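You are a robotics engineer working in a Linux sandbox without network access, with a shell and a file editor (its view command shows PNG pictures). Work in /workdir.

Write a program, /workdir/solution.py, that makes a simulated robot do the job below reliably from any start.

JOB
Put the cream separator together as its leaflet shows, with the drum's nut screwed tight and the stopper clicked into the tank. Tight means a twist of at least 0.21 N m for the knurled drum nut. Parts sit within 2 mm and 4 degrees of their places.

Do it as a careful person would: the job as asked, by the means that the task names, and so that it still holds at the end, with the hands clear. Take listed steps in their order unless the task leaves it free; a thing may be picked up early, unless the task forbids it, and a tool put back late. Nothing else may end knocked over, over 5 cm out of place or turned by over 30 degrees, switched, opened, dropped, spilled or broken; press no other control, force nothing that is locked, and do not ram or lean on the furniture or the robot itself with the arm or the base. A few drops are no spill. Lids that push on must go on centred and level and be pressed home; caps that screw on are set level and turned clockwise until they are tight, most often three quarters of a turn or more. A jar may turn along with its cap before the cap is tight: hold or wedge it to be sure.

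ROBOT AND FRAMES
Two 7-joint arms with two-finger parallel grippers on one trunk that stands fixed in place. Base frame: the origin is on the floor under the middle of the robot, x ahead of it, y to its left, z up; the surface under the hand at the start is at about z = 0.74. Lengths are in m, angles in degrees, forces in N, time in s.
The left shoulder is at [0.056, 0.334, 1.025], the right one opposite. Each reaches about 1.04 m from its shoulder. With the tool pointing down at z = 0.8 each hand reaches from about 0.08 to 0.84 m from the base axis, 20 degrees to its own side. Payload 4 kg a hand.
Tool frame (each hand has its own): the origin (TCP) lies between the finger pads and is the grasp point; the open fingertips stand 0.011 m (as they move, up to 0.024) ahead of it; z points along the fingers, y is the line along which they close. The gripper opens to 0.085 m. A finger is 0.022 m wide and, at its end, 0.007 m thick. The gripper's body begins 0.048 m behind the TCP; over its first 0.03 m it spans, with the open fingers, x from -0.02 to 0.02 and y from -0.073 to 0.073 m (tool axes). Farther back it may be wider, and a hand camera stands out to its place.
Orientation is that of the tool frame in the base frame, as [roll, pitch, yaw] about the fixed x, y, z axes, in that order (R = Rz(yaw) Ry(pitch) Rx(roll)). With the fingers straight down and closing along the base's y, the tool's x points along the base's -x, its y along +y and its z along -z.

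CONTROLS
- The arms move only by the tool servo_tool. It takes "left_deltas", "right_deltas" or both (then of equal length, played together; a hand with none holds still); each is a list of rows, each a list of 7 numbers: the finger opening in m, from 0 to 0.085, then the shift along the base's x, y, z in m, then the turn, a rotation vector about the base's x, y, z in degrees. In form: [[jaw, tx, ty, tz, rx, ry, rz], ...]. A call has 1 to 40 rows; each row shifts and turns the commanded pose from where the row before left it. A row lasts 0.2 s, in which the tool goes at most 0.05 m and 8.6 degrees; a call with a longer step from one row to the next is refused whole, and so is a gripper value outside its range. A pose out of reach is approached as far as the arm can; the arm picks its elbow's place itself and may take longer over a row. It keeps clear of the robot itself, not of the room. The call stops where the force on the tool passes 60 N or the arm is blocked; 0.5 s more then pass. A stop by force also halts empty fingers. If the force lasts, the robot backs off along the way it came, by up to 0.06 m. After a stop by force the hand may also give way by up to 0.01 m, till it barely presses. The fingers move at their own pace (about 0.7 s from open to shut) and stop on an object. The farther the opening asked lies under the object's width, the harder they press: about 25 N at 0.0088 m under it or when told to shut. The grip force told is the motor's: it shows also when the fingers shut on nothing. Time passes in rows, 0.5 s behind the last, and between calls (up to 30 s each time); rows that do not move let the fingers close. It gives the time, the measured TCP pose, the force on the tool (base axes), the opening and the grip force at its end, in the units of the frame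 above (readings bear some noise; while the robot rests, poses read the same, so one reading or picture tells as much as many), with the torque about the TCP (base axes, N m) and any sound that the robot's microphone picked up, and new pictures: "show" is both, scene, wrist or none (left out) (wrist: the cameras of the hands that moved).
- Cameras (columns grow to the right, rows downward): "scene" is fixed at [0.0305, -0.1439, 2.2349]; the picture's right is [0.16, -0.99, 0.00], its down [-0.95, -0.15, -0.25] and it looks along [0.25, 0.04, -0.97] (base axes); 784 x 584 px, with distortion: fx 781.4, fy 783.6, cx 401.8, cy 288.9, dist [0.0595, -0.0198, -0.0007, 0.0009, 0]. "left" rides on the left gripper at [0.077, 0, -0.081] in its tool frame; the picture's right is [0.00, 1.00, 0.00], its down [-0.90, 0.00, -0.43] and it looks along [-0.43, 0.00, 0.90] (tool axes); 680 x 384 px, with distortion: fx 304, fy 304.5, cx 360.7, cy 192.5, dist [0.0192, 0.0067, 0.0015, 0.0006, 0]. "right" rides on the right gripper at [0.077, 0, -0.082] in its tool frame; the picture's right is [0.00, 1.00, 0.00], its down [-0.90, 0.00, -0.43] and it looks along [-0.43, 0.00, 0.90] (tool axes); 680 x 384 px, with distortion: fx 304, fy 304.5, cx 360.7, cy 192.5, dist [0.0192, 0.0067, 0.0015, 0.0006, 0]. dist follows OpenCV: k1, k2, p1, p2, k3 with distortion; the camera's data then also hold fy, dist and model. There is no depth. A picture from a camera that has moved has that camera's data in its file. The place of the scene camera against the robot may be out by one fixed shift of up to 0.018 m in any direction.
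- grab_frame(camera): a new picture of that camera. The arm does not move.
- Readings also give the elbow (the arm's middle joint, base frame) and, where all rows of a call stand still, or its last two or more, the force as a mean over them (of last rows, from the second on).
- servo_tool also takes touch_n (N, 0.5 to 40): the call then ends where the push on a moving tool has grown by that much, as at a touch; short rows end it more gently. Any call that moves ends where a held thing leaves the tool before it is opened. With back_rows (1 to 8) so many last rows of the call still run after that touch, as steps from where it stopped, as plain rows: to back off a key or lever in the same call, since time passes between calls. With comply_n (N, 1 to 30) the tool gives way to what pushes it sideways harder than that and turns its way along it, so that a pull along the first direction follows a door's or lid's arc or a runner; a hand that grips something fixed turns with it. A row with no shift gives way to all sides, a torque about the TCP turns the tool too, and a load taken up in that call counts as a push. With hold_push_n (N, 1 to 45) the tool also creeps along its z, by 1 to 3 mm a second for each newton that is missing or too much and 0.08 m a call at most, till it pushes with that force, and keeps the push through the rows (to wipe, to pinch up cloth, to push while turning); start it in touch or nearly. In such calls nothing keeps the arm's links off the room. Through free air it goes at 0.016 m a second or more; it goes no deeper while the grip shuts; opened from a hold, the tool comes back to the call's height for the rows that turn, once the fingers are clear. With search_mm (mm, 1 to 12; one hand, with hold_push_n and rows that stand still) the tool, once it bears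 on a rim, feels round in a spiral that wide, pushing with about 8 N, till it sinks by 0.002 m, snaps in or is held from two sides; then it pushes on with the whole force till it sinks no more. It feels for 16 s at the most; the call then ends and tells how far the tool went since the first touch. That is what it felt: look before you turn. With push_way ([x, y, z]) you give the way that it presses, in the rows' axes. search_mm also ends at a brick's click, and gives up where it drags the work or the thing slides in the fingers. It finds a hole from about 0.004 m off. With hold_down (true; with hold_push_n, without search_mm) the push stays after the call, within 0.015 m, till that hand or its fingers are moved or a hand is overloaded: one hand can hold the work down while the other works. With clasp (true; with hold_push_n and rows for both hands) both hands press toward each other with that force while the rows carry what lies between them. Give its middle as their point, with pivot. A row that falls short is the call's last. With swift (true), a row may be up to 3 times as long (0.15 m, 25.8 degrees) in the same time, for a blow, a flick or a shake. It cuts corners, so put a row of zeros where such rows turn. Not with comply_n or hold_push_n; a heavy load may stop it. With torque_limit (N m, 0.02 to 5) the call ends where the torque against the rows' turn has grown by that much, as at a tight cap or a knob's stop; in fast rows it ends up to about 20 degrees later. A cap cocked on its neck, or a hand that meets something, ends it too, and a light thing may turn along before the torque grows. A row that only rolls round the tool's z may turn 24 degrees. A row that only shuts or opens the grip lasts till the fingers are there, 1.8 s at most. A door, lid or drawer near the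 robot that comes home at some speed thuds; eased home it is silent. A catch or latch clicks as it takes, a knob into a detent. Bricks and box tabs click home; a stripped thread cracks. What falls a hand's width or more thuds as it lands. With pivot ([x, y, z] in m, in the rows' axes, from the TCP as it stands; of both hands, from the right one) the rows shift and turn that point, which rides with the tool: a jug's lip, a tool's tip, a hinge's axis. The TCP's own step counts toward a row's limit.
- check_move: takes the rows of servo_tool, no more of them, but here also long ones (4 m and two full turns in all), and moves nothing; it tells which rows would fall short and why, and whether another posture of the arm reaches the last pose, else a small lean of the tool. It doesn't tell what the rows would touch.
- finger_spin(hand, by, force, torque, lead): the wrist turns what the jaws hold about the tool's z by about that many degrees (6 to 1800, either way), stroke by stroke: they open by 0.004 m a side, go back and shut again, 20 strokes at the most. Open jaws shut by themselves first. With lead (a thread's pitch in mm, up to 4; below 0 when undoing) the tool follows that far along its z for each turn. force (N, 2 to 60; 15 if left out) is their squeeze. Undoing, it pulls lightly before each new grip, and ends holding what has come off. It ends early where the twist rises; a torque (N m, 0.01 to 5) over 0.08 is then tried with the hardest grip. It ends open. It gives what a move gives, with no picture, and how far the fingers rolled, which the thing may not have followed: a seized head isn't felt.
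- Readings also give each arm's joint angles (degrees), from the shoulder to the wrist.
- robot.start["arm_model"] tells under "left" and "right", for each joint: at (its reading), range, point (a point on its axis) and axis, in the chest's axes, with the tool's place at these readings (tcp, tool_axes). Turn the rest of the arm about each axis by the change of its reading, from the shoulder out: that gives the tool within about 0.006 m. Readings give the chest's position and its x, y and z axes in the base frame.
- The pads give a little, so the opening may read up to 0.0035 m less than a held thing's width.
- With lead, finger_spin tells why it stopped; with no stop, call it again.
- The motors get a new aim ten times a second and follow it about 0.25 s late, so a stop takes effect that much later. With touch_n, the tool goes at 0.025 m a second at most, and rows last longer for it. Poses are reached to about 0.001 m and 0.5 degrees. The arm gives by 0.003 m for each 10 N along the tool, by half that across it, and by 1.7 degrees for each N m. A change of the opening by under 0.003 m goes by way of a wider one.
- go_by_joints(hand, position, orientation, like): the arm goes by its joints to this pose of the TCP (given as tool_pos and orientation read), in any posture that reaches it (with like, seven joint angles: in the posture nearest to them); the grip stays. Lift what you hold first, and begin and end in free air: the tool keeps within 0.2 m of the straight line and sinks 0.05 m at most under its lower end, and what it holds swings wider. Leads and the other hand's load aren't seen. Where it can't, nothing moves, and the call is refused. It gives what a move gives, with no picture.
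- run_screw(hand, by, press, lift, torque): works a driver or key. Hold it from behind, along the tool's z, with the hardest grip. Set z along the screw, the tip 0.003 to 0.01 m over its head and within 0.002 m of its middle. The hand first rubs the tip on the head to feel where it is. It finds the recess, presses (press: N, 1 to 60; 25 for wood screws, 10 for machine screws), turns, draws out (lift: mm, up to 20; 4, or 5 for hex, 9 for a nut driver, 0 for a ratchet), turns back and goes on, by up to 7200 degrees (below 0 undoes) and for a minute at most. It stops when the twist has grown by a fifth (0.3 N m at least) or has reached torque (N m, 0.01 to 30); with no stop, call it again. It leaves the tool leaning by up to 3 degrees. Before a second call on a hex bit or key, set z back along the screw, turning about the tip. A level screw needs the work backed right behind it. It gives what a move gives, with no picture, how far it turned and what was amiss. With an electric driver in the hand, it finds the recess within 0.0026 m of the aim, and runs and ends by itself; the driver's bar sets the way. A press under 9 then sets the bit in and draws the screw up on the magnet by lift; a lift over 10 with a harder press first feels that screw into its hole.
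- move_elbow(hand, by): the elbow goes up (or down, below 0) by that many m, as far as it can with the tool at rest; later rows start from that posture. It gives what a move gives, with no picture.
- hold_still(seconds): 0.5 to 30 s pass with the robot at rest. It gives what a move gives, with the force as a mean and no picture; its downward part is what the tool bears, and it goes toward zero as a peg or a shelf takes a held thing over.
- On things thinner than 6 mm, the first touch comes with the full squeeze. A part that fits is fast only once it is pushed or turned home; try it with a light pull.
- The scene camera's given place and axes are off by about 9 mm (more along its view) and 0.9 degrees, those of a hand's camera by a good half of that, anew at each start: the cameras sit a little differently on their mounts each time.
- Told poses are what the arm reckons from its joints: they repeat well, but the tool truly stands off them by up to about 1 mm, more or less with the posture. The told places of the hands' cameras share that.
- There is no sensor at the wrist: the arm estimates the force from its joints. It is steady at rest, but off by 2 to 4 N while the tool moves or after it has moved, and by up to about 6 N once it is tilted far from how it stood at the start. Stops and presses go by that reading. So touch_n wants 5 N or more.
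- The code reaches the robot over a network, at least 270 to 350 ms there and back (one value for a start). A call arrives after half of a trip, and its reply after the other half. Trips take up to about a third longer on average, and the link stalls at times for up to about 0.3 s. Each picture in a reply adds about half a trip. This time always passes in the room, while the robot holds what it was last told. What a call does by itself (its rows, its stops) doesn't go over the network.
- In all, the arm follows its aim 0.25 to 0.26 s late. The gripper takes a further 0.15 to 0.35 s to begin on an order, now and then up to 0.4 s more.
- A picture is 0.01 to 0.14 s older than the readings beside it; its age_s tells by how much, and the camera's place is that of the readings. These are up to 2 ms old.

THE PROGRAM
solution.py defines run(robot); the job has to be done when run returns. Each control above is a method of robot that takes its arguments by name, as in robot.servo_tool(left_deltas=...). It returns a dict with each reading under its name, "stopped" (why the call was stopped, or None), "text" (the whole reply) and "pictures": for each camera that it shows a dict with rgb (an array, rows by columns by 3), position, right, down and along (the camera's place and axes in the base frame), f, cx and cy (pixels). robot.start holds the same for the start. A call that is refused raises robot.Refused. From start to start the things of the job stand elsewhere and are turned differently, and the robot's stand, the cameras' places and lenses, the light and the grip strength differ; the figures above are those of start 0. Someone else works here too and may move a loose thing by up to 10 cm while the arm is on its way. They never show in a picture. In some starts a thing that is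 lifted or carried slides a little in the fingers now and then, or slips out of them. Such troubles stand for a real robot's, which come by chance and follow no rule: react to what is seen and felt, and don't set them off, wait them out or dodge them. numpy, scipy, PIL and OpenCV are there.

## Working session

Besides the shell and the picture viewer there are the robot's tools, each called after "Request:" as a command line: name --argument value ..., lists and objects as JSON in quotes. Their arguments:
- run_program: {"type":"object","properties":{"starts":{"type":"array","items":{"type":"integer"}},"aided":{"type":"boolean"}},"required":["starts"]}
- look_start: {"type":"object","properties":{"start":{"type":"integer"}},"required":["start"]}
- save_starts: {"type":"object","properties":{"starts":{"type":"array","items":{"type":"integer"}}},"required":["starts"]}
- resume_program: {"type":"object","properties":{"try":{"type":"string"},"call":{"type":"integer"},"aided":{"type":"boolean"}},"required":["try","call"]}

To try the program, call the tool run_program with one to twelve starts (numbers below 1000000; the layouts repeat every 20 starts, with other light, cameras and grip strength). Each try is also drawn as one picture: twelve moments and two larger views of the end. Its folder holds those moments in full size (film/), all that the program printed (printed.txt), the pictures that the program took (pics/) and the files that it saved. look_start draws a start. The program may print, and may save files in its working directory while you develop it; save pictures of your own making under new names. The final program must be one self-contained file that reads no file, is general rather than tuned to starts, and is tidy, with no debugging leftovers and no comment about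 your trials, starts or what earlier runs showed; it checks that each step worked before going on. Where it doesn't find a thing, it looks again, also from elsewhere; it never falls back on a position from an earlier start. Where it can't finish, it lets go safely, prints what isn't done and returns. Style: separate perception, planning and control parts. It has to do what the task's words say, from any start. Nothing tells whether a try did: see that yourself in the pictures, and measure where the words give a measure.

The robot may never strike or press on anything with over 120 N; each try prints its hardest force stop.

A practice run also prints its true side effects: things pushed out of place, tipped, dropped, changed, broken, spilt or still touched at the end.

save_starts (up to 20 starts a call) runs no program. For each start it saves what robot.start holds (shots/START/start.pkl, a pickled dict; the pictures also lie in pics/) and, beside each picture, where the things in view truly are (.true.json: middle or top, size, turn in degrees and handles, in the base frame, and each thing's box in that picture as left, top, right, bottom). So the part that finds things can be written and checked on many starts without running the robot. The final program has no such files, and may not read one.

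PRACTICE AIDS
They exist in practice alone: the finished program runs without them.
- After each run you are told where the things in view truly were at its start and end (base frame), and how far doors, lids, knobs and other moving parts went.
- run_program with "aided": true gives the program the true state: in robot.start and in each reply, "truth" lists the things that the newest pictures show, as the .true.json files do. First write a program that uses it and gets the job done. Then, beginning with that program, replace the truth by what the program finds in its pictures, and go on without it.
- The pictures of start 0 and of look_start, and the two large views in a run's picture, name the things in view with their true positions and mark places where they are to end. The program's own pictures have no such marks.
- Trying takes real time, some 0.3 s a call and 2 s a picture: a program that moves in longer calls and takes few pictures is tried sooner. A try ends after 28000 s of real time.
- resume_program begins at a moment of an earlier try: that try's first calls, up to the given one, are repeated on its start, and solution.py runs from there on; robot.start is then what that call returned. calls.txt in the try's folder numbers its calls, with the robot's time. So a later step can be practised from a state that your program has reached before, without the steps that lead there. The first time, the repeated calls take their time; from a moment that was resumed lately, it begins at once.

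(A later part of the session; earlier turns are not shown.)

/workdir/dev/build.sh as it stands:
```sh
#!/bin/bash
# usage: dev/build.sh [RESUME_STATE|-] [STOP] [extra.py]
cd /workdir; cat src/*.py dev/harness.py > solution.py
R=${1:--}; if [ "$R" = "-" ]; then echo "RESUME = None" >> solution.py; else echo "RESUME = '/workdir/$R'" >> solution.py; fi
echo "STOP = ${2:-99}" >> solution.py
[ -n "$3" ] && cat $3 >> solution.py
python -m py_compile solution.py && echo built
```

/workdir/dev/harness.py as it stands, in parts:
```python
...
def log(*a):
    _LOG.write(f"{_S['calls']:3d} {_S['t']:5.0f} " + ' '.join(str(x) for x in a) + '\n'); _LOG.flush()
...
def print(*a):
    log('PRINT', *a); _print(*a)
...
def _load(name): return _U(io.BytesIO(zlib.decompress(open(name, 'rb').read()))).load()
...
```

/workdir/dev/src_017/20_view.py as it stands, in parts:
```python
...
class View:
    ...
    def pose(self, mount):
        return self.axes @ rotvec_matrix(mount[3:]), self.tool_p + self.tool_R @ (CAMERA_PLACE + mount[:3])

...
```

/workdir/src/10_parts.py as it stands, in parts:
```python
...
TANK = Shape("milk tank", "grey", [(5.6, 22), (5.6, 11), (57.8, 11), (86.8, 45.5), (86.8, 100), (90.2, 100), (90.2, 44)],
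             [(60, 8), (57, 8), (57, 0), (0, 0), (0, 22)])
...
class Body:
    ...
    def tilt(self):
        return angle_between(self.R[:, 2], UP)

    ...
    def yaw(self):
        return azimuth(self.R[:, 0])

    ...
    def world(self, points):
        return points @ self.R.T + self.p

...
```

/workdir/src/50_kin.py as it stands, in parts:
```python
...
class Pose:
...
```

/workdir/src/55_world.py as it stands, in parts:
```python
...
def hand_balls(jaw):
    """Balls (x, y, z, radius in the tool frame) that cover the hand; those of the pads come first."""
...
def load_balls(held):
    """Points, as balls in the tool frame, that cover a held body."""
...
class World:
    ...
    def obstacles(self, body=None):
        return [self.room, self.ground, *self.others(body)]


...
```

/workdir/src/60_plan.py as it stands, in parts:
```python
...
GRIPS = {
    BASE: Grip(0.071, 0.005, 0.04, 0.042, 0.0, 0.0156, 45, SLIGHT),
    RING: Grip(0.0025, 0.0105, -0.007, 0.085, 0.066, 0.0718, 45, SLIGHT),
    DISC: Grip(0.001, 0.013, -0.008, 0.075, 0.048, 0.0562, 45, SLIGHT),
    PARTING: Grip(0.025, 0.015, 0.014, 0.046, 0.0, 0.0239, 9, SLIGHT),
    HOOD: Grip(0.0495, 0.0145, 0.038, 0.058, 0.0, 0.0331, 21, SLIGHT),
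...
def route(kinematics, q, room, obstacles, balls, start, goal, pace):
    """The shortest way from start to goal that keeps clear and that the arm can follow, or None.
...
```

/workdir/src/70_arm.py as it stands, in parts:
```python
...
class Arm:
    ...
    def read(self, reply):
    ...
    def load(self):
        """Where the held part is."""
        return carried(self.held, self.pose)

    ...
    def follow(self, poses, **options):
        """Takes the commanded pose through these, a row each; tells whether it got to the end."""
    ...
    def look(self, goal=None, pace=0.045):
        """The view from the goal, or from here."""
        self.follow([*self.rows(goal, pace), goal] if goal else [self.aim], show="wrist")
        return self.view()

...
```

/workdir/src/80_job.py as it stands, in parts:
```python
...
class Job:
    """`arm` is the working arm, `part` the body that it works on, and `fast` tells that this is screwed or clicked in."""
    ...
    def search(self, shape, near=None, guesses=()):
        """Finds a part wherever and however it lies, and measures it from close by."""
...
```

```bash
cd /workdir; cat dev/lib.py; cat dev/ed.py; cat dev/t39.py
```

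```text
import glob,pickle,json,sys,time
for _f in sorted(glob.glob('/workdir/src/*.py')): exec(compile(open(_f).read(),_f,'exec'))
np.set_printoptions(precision=1,suppress=True,linewidth=170)
def start(i): return pickle.load(open(f'/workdir/shots/{i}/start.pkl','rb'))
def view_of(d,side,cam=None):
    return View(d['pictures'][side],cam or Camera(),np.array(d[side+'_tool_pos']),Rotation.from_euler('xyz',d[side+'_orientation'],degrees=True).as_matrix(),d[side+'_gripper_width'])
def pkl_view(f,cam,w=0.085):
    d=pickle.load(open(f,'rb'));v=View(d['pic'],cam,d['p'],d['R'],d.get('w',w));v.truth=d.get('truth');return v
def draw(v,bodies=(),scale=2,others=(),mask=True,gamma=.8,crop=None):
    im=cv2.resize((255*(v.rgb/255.)**gamma).astype('uint8'),None,fx=scale,fy=scale,interpolation=cv2.INTER_CUBIC)
    if mask:
        m=cv2.resize(v.free.astype('uint8'),None,fx=scale,fy=scale,interpolation=cv2.INTER_NEAREST)
        cv2.drawContours(im,cv2.findContours(m,cv2.RETR_LIST,cv2.CHAIN_APPROX_NONE)[0],-1,(255,0,255),1)
    for b in bodies:
        P,T=outline(b,v,[o for o in list(others)+list(bodies) if o is not b])
        for p in v.project(b.world(P))[v.sees(b.world(P))]: cv2.circle(im,tuple(int(x) for x in ((p+.5)*scale-.5)*16),14,(0,255,0),-1,cv2.LINE_AA,4)
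    if crop is not None:
        c=(v.project(crop[0])*scale).astype(int);r=crop[1];im=cv2.copyMakeBorder(im,r,r,r,r,0);c=np.clip(c,0,v.size*scale);im=im[c[1]:c[1]+2*r,c[0]:c[0]+2*r]
    return np.ascontiguousarray(im[::-1,::-1])
def sheet(ims,cols,out='/workdir/v/m.png',labels=None):
    ims=list(ims)
    if labels:
        for im,l in zip(ims,labels): cv2.putText(im,str(l),(4,16),0,.5,(255,255,0),1)
    ims+=[ims[0]*0]*(-len(ims)%cols)
    cv2.imwrite(out,np.vstack([np.hstack(ims[i:i+cols]) for i in range(0,len(ims),cols)])[:,:,::-1])
TN={'drum base':BASE,'red sealing ring':RING,'cone disc':DISC,'white parting disc':PARTING,'drum hood':HOOD,'blue skim milk spout':BLUE,'yellow cream spout':YELLOW,'white float chamber':CHAMBER,'red float':FLOAT,'milk tank':TANK,'knurled drum nut':NUT,'tank stopper':STOPPER}
def tbody(t):
    sh=TN[t['name']];c=np.array(t['centre'],float);c[2]=t['foot_top_z'][0]
    if sh in(BLUE,YELLOW): c-=0.0355*heading(float(t['yaw']))
    b=Body(sh,c,turn('z',t['yaw']));b.ttilt=t['tilt'];return b
def truth(i):
    seen={}
    for f in glob.glob(f'/workdir/shots/{i}/**/*.true.json',recursive=True):
        for t in json.load(open(f))['things']: seen[(t['name'],tuple(t['centre']))]=t
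    return [tbody(t) for t in seen.values() if t['name'] in TN]
SURV=sorted(glob.glob('/workdir/runs/01[34]_*/survey.pkl'))
def load_survey(f):
    d=pickle.load(open(f,'rb'));cams={k:Camera() for k in SIDES};V={}
    for k in SIDES:
        v0=view_of(d['start'],k,cams[k]);learn_table(v0)
        V[k]=[v0]+[view_of(r,k,cams[k]) for s,p,R,r in d['shots'] if s==k and np.linalg.norm(r[k+'_tool_pos']-p)<.01]
    T={}
    for r in [d['start']]+[s[3] for s in d['shots']]:
        for t in r['truth']: T[(t['name'],tuple(np.round(np.array(t['centre'])/.02)))]=t
    return d,V,list(T.values())

def cal_survey(f):
    cal=pickle.load(open('/workdir/v/cal.pkl','rb'))
    d,V,T=load_survey(f);views=[]
    for k in SIDES:
        if (f,k) not in cal: continue
        V[k][0].camera.mount=cal[f,k][0]
        for v in V[k]: v.update();v.side=k
        views+=V[k]
    H=Body(HOUSING,np.mean([cal[f,k][1] for k in SIDES if (f,k) in cal],0))
    return d,views,[tbody(t) for t in T if t['name'] in TN],H
SH={s.name:s for s in (HOUSING,BASE,RING,DISC,PARTING,HOOD,NUT,BLUE,YELLOW,CHAMBER,FLOAT,TANK,STOPPER,PEG)}
def found_of(n): return [Body(SH[a],p,R) for a,p,R in pickle.load(open(f'/workdir/v/found{n}.pkl','rb'))]
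import zlib,io,builtins
builtins._G=globals()
class _U(pickle.Unpickler):
    def persistent_load(s,k): return None if k=='robot' else SH[k]
def zload(f): return _U(io.BytesIO(zlib.decompress(open(f,'rb').read()))).load()
def zview(run,n):
    d=zload(f'/workdir/runs/{run}/view{n:03d}.z');v=View(d['pic'],Camera(d['mount'],d['hue']),d['p'],d['R'],d['w']);v.d=d;v.n=n;return v
def true_of(v,b):
    o=[]
    for t in v.d['truth'] or []:
        if TN.get(t['name']) is b.shape:
            c=np.array(t['centre'],float)
            if b.shape in (BLUE,YELLOW): c-=0.0355*heading(float(t['yaw']))
            o.append((np.linalg.norm(b.world(UP*b.shape.height/2)-c),c,t))
    return min(o,key=lambda x:x[0])[1:] if o else (None,None)
def mid(b): return b.world(UP*b.shape.height/2)
import re
def logged(pattern,key):
    for f in sorted(glob.glob(f'/workdir/runs/{pattern}/log.txt')):
        for l in open(f):
            m=re.search(key+r' v([\d,]+)',l)
            if m: yield f.split('/')[-2],[int(x) for x in m[1].split(',')],l
def sub(f,a,b,n=1):
    f='/workdir/'+f;s=open(f).read(); assert s.count(a)==n,(f,a,s.count(a)); open(f,'w').write(s.replace(a,b))
def cut(f,a,b,new):
    """replace from the start of a up to the start of b (None: end)"""
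    f='/workdir/'+f;s=open(f).read();i=s.index(a);j=len(s) if b is None else s.index(b,i+1);open(f,'w').write(s[:i]+new+s[j:])
# planner feasibility for toppled parts near their first places
exec(open('/workdir/dev/lib.py').read())
name,tilt=sys.argv[1],float(sys.argv[2]);sh=SH[name];rng=np.random.default_rng(1);N=int(sys.argv[3])
for x in sys.argv[4:]: exec(x)
ok=tot=0
for s in range(68,76):
    job=zload(f'/workdir/runs/018_start{s}/state00.z')[0];idx=next(j for j,st in enumerate(STEPS) if st.shape is sh)
    w0=job.world
    for b in w0.loose+w0.stack: b.shape=SH[b.shape.name]
    w0=world_at(w0,idx);home=next(o for o in w0.loose if o.shape is sh);o=[]
    for k in range(N):
        w=replace(w0,loose=[b for b in w0.loose if b is not home])
        for _ in range(50):
            yaw=rng.uniform(0,360);b=Body(sh,home.p+np.r_[rng.normal(0,.02,2),0],turn('z',yaw)@turn('y',tilt));b.p[2]+=w.ground.level(b.middle)-b.bottom
            pts=b.world(sh.skin)
            if min(x.gap(pts).min() for x in w.obstacles())>-.001: break
        w.loose.append(b);t=time.time();step=STEPS[idx];r=next_move(job.arms,w,b,step);q=r and r.step not in STEPS
        tot+=1;ok+=bool(r)
        o.append('%.0f:'%yaw+('None' if not r else '%s%s%.0f/%.0f/%.0f/%.0f'%('A' if q else 'D',r.arm.side[0],r.cost,angle_between(carrier(r.held,b).R[:,2],-UP),angle_between(carrier(r.held,r.target).R[:,2],-UP),r.target.tilt))+('(%.0fs)'%(time.time()-t) if time.time()-t>10 else ''))
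    print(s,(home.p[:2]*1000).round(),*o,flush=True)
print(ok,tot)
```

```bash
cd /workdir; python - <<'E'
import re,glob
import numpy as np
for f in sorted(glob.glob('runs/01[689]_*/log.txt')):
    prev=''
    for l in open(f):
        m=re.search(r'find_held v\d+ ([a-z ]+) \[.*tilt([\d.]+) yaw.*m([\d.]+) err\[(.*?)\] ttilt(\d+).*dhand\[(.*?)\] w([\d.]+)',l)
        if m and 'jaw' in prev and 'PRINT' not in prev:
            d=np.array(m[6].split(),float);e=np.array(m[4].split(),float)
            if np.linalg.norm(d)>4.5 or int(m[5])>3: print(f.split('/')[1],l[:10],m[1],'tilt',m[2],'true',m[5],'err',e,'dhand',d,'w',m[7])
        if 'jaw' in l or 'find_held' in l or 'PRINT' in l: prev=l
E
```

```text
016_start18  45   152  sealing ring tilt 1.2 true 5 err [-0.8 -0.4  3.9] dhand [ 0.7 -0.2 -5.8] w 72.0
016_start18 105   350  sealing ring tilt 0.9 true 4 err [ 0.8  1.1 -1.2] dhand [  4.7   0.  -11.1] w 71.6
016_start18 161   542  sealing ring tilt 1.1 true 4 err [ 0.2  0.4 -1.1] dhand [  4.4  -0.1 -11.4] w 71.6
019_start81 215   639  milk tank tilt 12.8 true 12 err [-2.8  0.1  6.8] dhand [20.8 -0.5 13.4] w 3.9
019_start82  80   252  sealing ring tilt 4.1 true 5 err [-0.4 -0.  -1.5] dhand [ 0.5 -0.4 -0.5] w 71.3
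019_start86  77   245  sealing ring tilt 2.3 true 5 err [ 0.5  1.3 -1.7] dhand [-1.1 -0.9  1.1] w 71.1
019_start87 270   778  stopper tilt 90.7 true 93 err [ 0.1  0.6 -1.9] dhand [0.7 0.9 4.7] w 19.7
```

```bash
cd /workdir; for f in runs/01[689]_*/log.txt; do awk -v f=$f '/INJECT/{inj=1} /LOST/{ if(!inj) print f, prev, "|", $0; inj=0} /jaw 0|jaw 66|jaw 48|jaw 52/{ if(!inj) prev=$0}' $f; done | sed -e 's/chest.*//' -e 's/runs.//' -e 's/.log.txt//' -e 's/  */ /g' | cut -c1-170
```

```text
016_start16 108 309 jaw 52 w56.9 [382. 281.4 778.3] f [-0.1 -0.7 -1.5] | 136 395 LOST w52.1 [536.2 7.8 925.1] 
016_start18 373 1281 jaw 0 w4.0 [ 310. -157.6 791.1] f [ 0. 1.2 -1.9] | 374 1284 LOST w0.0 [ 310.1 -157.6 851.1] stopped in row 7 (left hand): the held thing left the too
016_start18 455 1459 jaw 0 w2.5 [ 517.6 -381.8 826.2] f [-2.1 -1.5 2.5] | 457 1464 LOST w0.0 [ 480.5 -280.1 991.8] stopped in row 9 (right hand): the held thing left the 
016_start19 187 508 jaw 0 w28.3 [258.2 26.7 765.1] f [-1.7 -0.4 -0.5] | 189 511 LOST w0.0 [258.4 26.7 825.8] stopped in row 1 (left hand): the held thing left the tool; t
016_start19 270 900 jaw 0 w4.9 [ 413.1 -459.5 784.8] f [-2. 0.4 -0.6] | 272 907 LOST w19.2 [501. 16. 994.1] 
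018_start71 166 430 jaw 0 w30.0 [457.6 -45.8 765.7] f [-0.1 -0.7 0.8] | 167 432 LOST w3.1 [457. -45.5 825.8] 
018_start71 166 430 jaw 0 w30.0 [457.6 -45.8 765.7] f [-0.1 -0.7 0.8] | 168 434 LOST w0.0 [457. -45.6 825.6] stopped in row 1 (left hand): the held thing left the tool; t
018_start72 243 804 jaw 0 w14.0 [285.9 96.9 778.4] f [0.1 1.7 0. ] | 244 806 LOST w0.0 [285.8 97.4 839. ] stopped in row 7 (right hand): the held thing left the tool; the
019_start81 37 150 jaw 0 w4.3 [514.8 -50.7 790.3] f [-0.6 0.6 -0.4] | 38 152 LOST w0.0 [515. -50.3 850.5] 
```

```bash
cd /workdir; cat > dev/exp81.py <<'E'
def _run(robot):
    job = Job(robot); arm = job.arm = job.arms[1]
    d = _load('/workdir/runs/019_start81/view091.z')
    job.world.stack, job.world.loose, job.part = d['stack'], d['loose'], d['part']
    arm.read(robot.start); arm.aim = arm.pose; arm.jaw = 0.0; arm.held = d['held']; arm.grip = GRIPS[TANK]
    def show():
        v = arm.look()
        t = [t for t in arm.reply['truth'] if t['name'] in ('milk tank', 'white float chamber', 'red float')]
        log('v%d' % v.n, 'tool', arm.pose.p * 1000, 'w%.1f' % (arm.width * 1000), 'f', np.array(arm.reply['right_wrist_force']), 'expected', arm.load.middle * 1000, [(x['name'], np.array(x['centre']) * 1000, x['tilt']) for x in t])
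    show()
    goal = Pose(d['p'], d['R'])
    balls = np.vstack([hand_balls(arm.width), load_balls(arm.held)])
    poses = route(arm.kinematics, arm.q, job.world.room, job.world.obstacles(job.part), balls, arm.aim, goal, 0.025)
    log('route', len(poses), [p.p * 1000 for p in poses[::2]])
    for i in range(0, len(poses), 3):
        arm.follow(poses[i:i + 3]); show()
E
dev/build.sh runs/019_start81/state14.z 99 dev/exp81.py
```

```text
built
```

Request:
resume_program --try "019_start81" --call 214 --aided true

```text
start 81: the program ran to its end; ended at 654 s after 15 calls; force stops 0; side effects: cs tank is still touched; picture: runs/020_start81/film.png
truly, at the start (base frame, m): drum base middle [0.64, 0.161, 0.793], turned -92.0 degrees; red sealing ring middle [0.646, 0.361, 0.761], turned -92.0 degrees; cone disc middle [0.456, 0.363, 0.771], turned -92.0 degrees; cone disc middle [0.453, 0.268, 0.771], turned -92.0 degrees; cone disc middle [0.45, 0.173, 0.771], turned -92.0 degrees; cone disc middle [0.546, 0.36, 0.771], turned -92.0 degrees; cone disc middle [0.543, 0.265, 0.771], turned -92.0 degrees; white parting disc middle [0.54, 0.17, 0.781], turned -92.0 degrees; drum hood middle [0.643, 0.261, 0.777], turned -92.0 degrees; blue skim milk spout middle [0.446, -0.067, 0.761], turned -95.0 degrees; yellow cream spout middle [0.877, -0.157, 0.762], turned 2.0 degrees; white float chamber middle [0.457, -0.315, 0.761], turned -112.0 degrees; red float middle [0.69, -0.115, 0.754], turned -124.0 degrees; milk tank middle [0.748, -0.345, 0.79], turned -95.0 degrees; knurled drum nut middle [0.43, 0.071, 0.746], turned 5.0 degrees; tank stopper middle [0.585, -0.324, 0.798], turned -98.0 degrees
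truly, at the end (base frame, m): drum base middle [0.64, 0.161, 0.793], turned -92.0 degrees; red sealing ring middle [0.646, 0.361, 0.761], turned -92.0 degrees; cone disc middle [0.456, 0.363, 0.771], turned -92.0 degrees; cone disc middle [0.453, 0.268, 0.771], turned -92.0 degrees; cone disc middle [0.45, 0.173, 0.771], turned -92.0 degrees; cone disc middle [0.546, 0.36, 0.771], turned -92.0 degrees; cone disc middle [0.54, 0.264, 0.771], turned -86.0 degrees; white parting disc middle [0.54, 0.17, 0.784], turned -97.0 degrees; drum hood middle [0.643, 0.261, 0.777], turned -92.0 degrees; blue skim milk spout middle [0.592, 0.068, 0.862], turned 176.0 degrees; yellow cream spout middle [0.562, 0.085, 0.913], turned -152.0 degrees; white float chamber middle [0.558, 0.202, 0.791], turned 106.0 degrees; red float middle [0.565, 0.213, 0.763], turned 138.0 degrees; milk tank middle [0.629, 0.019, 0.996], turned -63.0 degrees; knurled drum nut middle [0.43, 0.071, 0.746], turned 5.0 degrees; tank stopper middle [0.585, -0.324, 0.798], turned -98.0 degrees
```

```bash
cd /workdir; cut -c1-420 runs/020_start81/log.txt
```

```text
188   634 v83 tool [ 645.6 -355.5  885.6] w3.5 f [ 1.8  0.9 -3.9] expected [ 730.8 -332.7  849. ] [('white float chamber', array([634.,  10., 922.]), 0), ('red float', array([634.,  10., 926.]), 0), ('milk tank', array([ 729., -332.,  821.]), 2)]
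188   634 route 19 [array([ 643.8, -348. ,  894.5]), array([ 636.4, -317.6,  927.2]), array([ 629. , -287.2,  960. ]), array([ 621.6, -256.8,  992.7]), array([ 614.1, -226.4, 1025.4]), array([ 608.6, -203.6, 1050. ]), array([ 600.6, -171. , 1050.5]), array([ 590. , -127.5, 1051.1]), array([ 579.4,  -84.1, 1051.7]), array([ 571.4,  -51.5, 1052.2])]
190   638 v84 tool [ 635.8 -317.7  927. ] w3.5 f [ 1.6  0.8 -3.2] expected [ 721.1 -295.   890.5] [('white float chamber', array([634.,  10., 922.]), 0), ('red float', array([634.,  10., 926.]), 0), ('milk tank', array([ 719., -295.,  862.]), 2)]
192   640 v85 tool [ 624.8 -271.9  976. ] w3.5 f [ 2.1  0.7 -2.5] expected [ 710.1 -249.2  939.5] [('white float chamber', array([634.,  10., 922.]), 0), ('red float', array([634.,  10., 926.]), 0), ('milk tank', array([ 708., -249.,  911.]), 2)]
194   643 v86 tool [ 613.9 -226.2 1025.3] w3.5 f [ 1.8 -0.2 -3.5] expected [ 699.2 -203.5  988.8] [('white float chamber', array([634.,  10., 922.]), 0), ('red float', array([634.,  10., 926.]), 0), ('milk tank', array([ 697., -203.,  960.]), 2)]
196   646 v87 tool [ 605.2 -192.6 1050.5] w3.5 f [ 1.1 -0.1 -2.9] expected [ 689.4 -166.1 1013.9] [('white float chamber', array([634.,  10., 922.]), 0), ('red float', array([634.,  10., 926.]), 0), ('milk tank', array([ 687., -166.,  985.]), 2)]
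198   648 v88 tool [ 591.2 -130.9 1054. ] w3.9 f [ 3.1 -5.4  0.9] expected [ 669.4  -87.9 1019.9] [('white float chamber', array([633.,  24., 929.]), 7), ('red float', array([632.,  24., 932.]), 7), ('milk tank', array([671., -90., 996.]), 3)]
199   650     servo_tool right {} [ 574.5  -61.8 1055.4] w4.3  heard: thud, thud
200   651 v89 tool [ 574.1  -62.2 1053.6] w4.3 f [1.9 0.4 2.1] expected [ 639.6   -1.  1020.6] [('white float chamber', array([558., 202., 791.]), 159), ('red float', array([565., 213., 763.]), 136), ('milk tank', array([ 640.,    4., 1002.]), 8)]
202   653 v90 tool [ 571.   -51.  1053.2] w3.5 f [ 1.6  1.2 -1. ] expected [ 634.    12.5 1019.5] [('white float chamber', array([558., 202., 791.]), 159), ('red float', array([565., 213., 763.]), 136), ('milk tank', array([629.,  19., 996.]), 12)]
202   653 END cpu3
```

```bash
cd /workdir; python - <<'E'
import re,glob,collections
import numpy as np
D=collections.defaultdict(list)
for f in sorted(glob.glob('runs/01[89]_*/log.txt')):
    for l in open(f):
        m=re.search(r'=== STEP (\d+) ([a-z ]+) cpu',l)
        if m: nm=m[2]
        m=re.search(r'lower (\w+) from \[(.*?)\] to \[(.*?)\]',l)
        if m: D[nm].append((float(m[3].split()[2]),m[1][0]))
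for k,v in D.items(): print(k,' '.join('%.1f%s'%(a,'' if b=='T' else '!') for a,b in sorted(v)))
E
cat src/30_fit.py
```

```text
drum base 0.2 0.6 0.7 0.9 1.1 1.2 1.3 1.3 1.4 1.8 2.5 2.6
sealing ring 12.3 13.0 13.1 13.7 13.9 13.9 14.1 14.2 14.6 15.6 15.7 17.1
cone disc 0.2 0.5 1.2 1.3 1.4 1.5 1.6 2.0 2.0 2.1 2.1 2.4 2.4 2.5 2.6 2.8 2.9 3.0 3.1 3.2 3.3 3.4 3.4 3.5 3.6 3.6 4.1 4.1 4.2 4.3 4.4 4.5 4.6 4.6 4.7 4.7 4.8 4.9 4.9 5.0 5.0 5.0 5.0 5.2 5.2 5.4 5.6 5.6 5.9 6.4 6.6 6.7 6.7 7.4 7.9 8.1 8.2 9.0 9.1 9.6 26.8! 39.6! 39.9! 41.6! 44.1! 47.6! 50.4! 51.1! 54.2! 55.1!
parting disc -0.3 0.3 0.3 0.7 0.8 0.8 0.9 0.9 1.3 1.4 3.0 20.5! 20.5! 21.6! 21.7! 21.8! 21.9! 22.2! 22.3! 22.5! 22.5! 22.6! 22.6! 22.6! 22.7! 22.8! 22.9! 22.9! 23.0! 23.1! 23.2! 23.2! 23.2! 23.3! 23.3! 23.4! 23.4! 23.6! 23.6! 23.8! 23.9! 24.1! 24.3! 24.4! 24.4! 24.6! 25.1! 25.3! 25.3! 25.3! 25.4! 25.5! 25.8! 26.0! 26.0! 26.0! 26.5! 37.9! 38.1!
drum hood 0.2 0.3 0.7 0.7 0.8 1.1 1.1 1.2 1.2 1.4 2.1
drum nut 8.2 8.8 8.9 8.9 9.0 9.3 9.5
blue spout -0.8 -0.6 0.3 0.3 0.3 0.5 0.5 0.6 0.8 0.8 1.4
yellow spout -0.7 -0.4 -0.3 0.2 0.2 0.2 0.3 0.4 0.4 0.4 0.5 0.6 0.9 1.2
float chamber -0.2 -0.2 -0.1 0.1 0.2 0.2 0.2 0.2 0.2 0.3 0.6
float 0.0 0.0 -0.0 0.1 0.1 0.3 0.3 0.4 0.4 0.4 0.4
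milk tank -5.6 0.0 0.4 0.4 0.6 0.9 1.0 1.0 1.1 1.3 1.4
stopper -0.6 -0.5 -0.2 -0.1 0.1 0.2 0.5 0.5 0.6 1.2

# ----------------------------------------------------------------------------------------------
# Perception: matching models to pictures
# ----------------------------------------------------------------------------------------------

def hides(body, points, eye):
    """Which of the points the body's turned surface hides from the eye."""
    shape = body.shape
    start = body.local(points)
    ray = unit(body.local(eye) - start)
    (nr, nz), level = shape.normals.T, (shape.normals * shape.section).sum(1)
    rest, climb = level - nz * start[:, 2:], nz * ray[:, 2:]
    a = nr ** 2 * (ray[:, :2] ** 2).sum(1)[:, None] - climb ** 2
    b = nr ** 2 * (ray[:, :2] * start[:, :2]).sum(1)[:, None] + rest * climb
    c = nr ** 2 * (start[:, :2] ** 2).sum(1)[:, None] - rest ** 2
    root = np.sqrt(np.maximum(b * b - a * c, 0))
    t = (-b + np.array([root, -root])) / np.where(np.abs(a) < 1e-12, 1e-12, a)
    hit = start[:, None] + t[..., None] * ray[:, None]
    offset = np.stack([np.hypot(hit[..., 0], hit[..., 1]), hit[..., 2]], -1) - shape.section
    share = (offset * shape.sides).sum(-1) / (shape.sides ** 2).sum(-1)
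    on_side = (np.abs((offset * shape.normals).sum(-1)) < 1e-6) & (share >= 0) & (share <= 1)
    return (on_side & (t > 0.5 * MM) & (t < np.linalg.norm(points - eye, axis=1)[:, None])).any((0, 2))


def uncovered(points, view, bodies):
    """Which of the points none of the bodies hides."""
    middles = np.array([body.middle for body in bodies]) - view.eye
    sizes = np.array([body.shape.radius ** 2 + body.shape.height ** 2 / 4 for body in bodies])
    crossed = (middles ** 2).sum(1) - (unit(points - view.eye) @ middles.T) ** 2 < sizes
    seen = np.ones(len(points), bool)
    for i in np.flatnonzero(crossed.any(0)):
        near = seen & crossed[:, i]
        seen[near] = ~hides(bodies[i], points[near], view.eye)
    return seen


def along(start, end, spacing):
    count = int(np.linalg.norm(end - start) / spacing) + 1
    return start + (np.arange(count)[:, None] + 0.5) / count * (end - start), np.tile(unit(end - start), (count, 1))


def outline(body, view, others=(), lines=True):
    """Points and tangents, in the body's frame, of its edges and silhouette that the view shows."""
    shape, eye = body.shape, body.local(view.eye)
    spacing = max(2 * MM, shape.radius / 9)
    corners = shape.circles if body.tilt < 30 else np.vstack([shape.section, shape.section[:1]])
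    runs = [along(*line, spacing / 2) for line in shape.lines] if lines else []
    for radius, z in corners[:len(shape.section)][corners[:len(shape.section), 0] > 0]:
        angles = np.linspace(0, 360, max(12, int(2 * np.pi * radius / spacing)), endpoint=False)
        runs.append((radius * heading(angles) + z * UP, heading(angles + 90)))
    for a, b, (nr, nz) in zip(corners, corners[1:], shape.normals):
        facing = (nr * a[0] + nz * (a[1] - eye[2])) / (max(nr, 1e-6) * np.hypot(*eye[:2]) + 1e-12)
        if nr > 0 and abs(facing) < 1 and abs(a[1] - b[1]) > 3 * MM:
            for way in heading(azimuth(eye) + np.degrees(np.arccos(facing)) * np.array([-1, 1])):
                runs.append(along(a[0] * way + a[1] * UP, b[0] * way + b[1] * UP, spacing))
    points, tangents = (np.vstack(column) for column in zip(*runs))
    seen = uncovered(body.world(points), view, [body, *others])
    return points[seen], tangents[seen]


def edge_scores(body, views, shifts, others=()):
    """For each shift of the body, how well (0 to 1) its outline lies on edges in the views."""
    total, count = np.zeros(len(shifts)), np.full(len(shifts), 10.0)
    for view in views:
        points, tangents = outline(body, view, others, lines=False)
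        points = body.world(points)
        normals = view.across(points, tangents @ body.R.T)[1]
        ways = np.round(azimuth(normals) / 180 * EDGE_WAYS).astype(int) % EDGE_WAYS
        spots = view.spots(points, shifts)
        free = view.free.take(spots)
        total += (view.edges.take(spots + ways * view.free.size) * free).sum(1) / 255
        count += free.sum(1)
    return total / count


def best_shift(body, views, shifts, others=()):
    scores = edge_scores(body, views, shifts, others)
    return replace(body, p=body.p + shifts[scores.argmax()], match=scores.max())


@dataclass
class Sighting:
    """Outline points of a body (in its frame) paired with the edges that a view shows next to them."""
    view: View
    points: np.ndarray
    pixels: np.ndarray
    normals: np.ndarray
    weights: np.ndarray

    def errors(self, body, mount=None):
        return ((self.view.project(body.world(self.points), mount) - self.pixels) * self.normals).sum(1)


def sight(body, views, reach, others=(), lines=True):
    found = []
    for view in views:
        points, tangents = outline(body, view, others, lines)
        seen = view.sees(body.world(points))
        points, tangents = points[seen], tangents[seen]
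        if len(points) >= 8:
            pixels, normals = view.across(body.world(points), tangents @ body.R.T)
            offsets, weights = view.find_edges(pixels, normals, reach)
            found.append(Sighting(view, points, pixels + offsets[:, None] * normals, normals, weights))
    return found


def robust_step(errors, weights, pull, spread, scale):
    """The parameter step that best zeroes errors(step), outliers aside, held to `pull` by `spread`."""
    start = errors(np.zeros(len(spread)))
    J = np.array([(errors(step) - start) / 1e-6 for step in 1e-6 * np.eye(len(spread))]).T
    prior, step = 4.0 / spread ** 2, np.zeros(len(spread))
    for _ in range(5):
        w = weights / (1 + ((start + J @ step) / scale) ** 2) ** 2
        step = np.linalg.solve((J.T * w) @ J + np.diag(prior), prior * pull - (J.T * w) @ start)
    return step


def fit(body, views, spread, others=(), reaches=(4, 3, 2, 2), lines=True):
    """Moves the body onto the views' edges; `spread` tells how far (m, m, m, degrees...) it may be off."""
    spread = np.maximum(np.r_[spread[:3], np.radians(spread[3:])], 1e-6)
    gone = np.zeros(6)
    for reach in reaches:
        sightings = sight(body, views, reach, others, lines)
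        if not sightings:
            return replace(body, match=0.0)
        weights = np.concatenate([s.weights for s in sightings])

        def errors(step):
            moved = body.moved(step)
            return np.concatenate([s.errors(moved) for s in sightings])

        step = robust_step(errors, weights, -gone, spread, reach / 2)
        match = (weights * np.exp(-0.5 * errors(step) ** 2)).sum() / (len(weights) + 10)
        body, gone = replace(body.moved(step), match=match), gone + step
    return body
```

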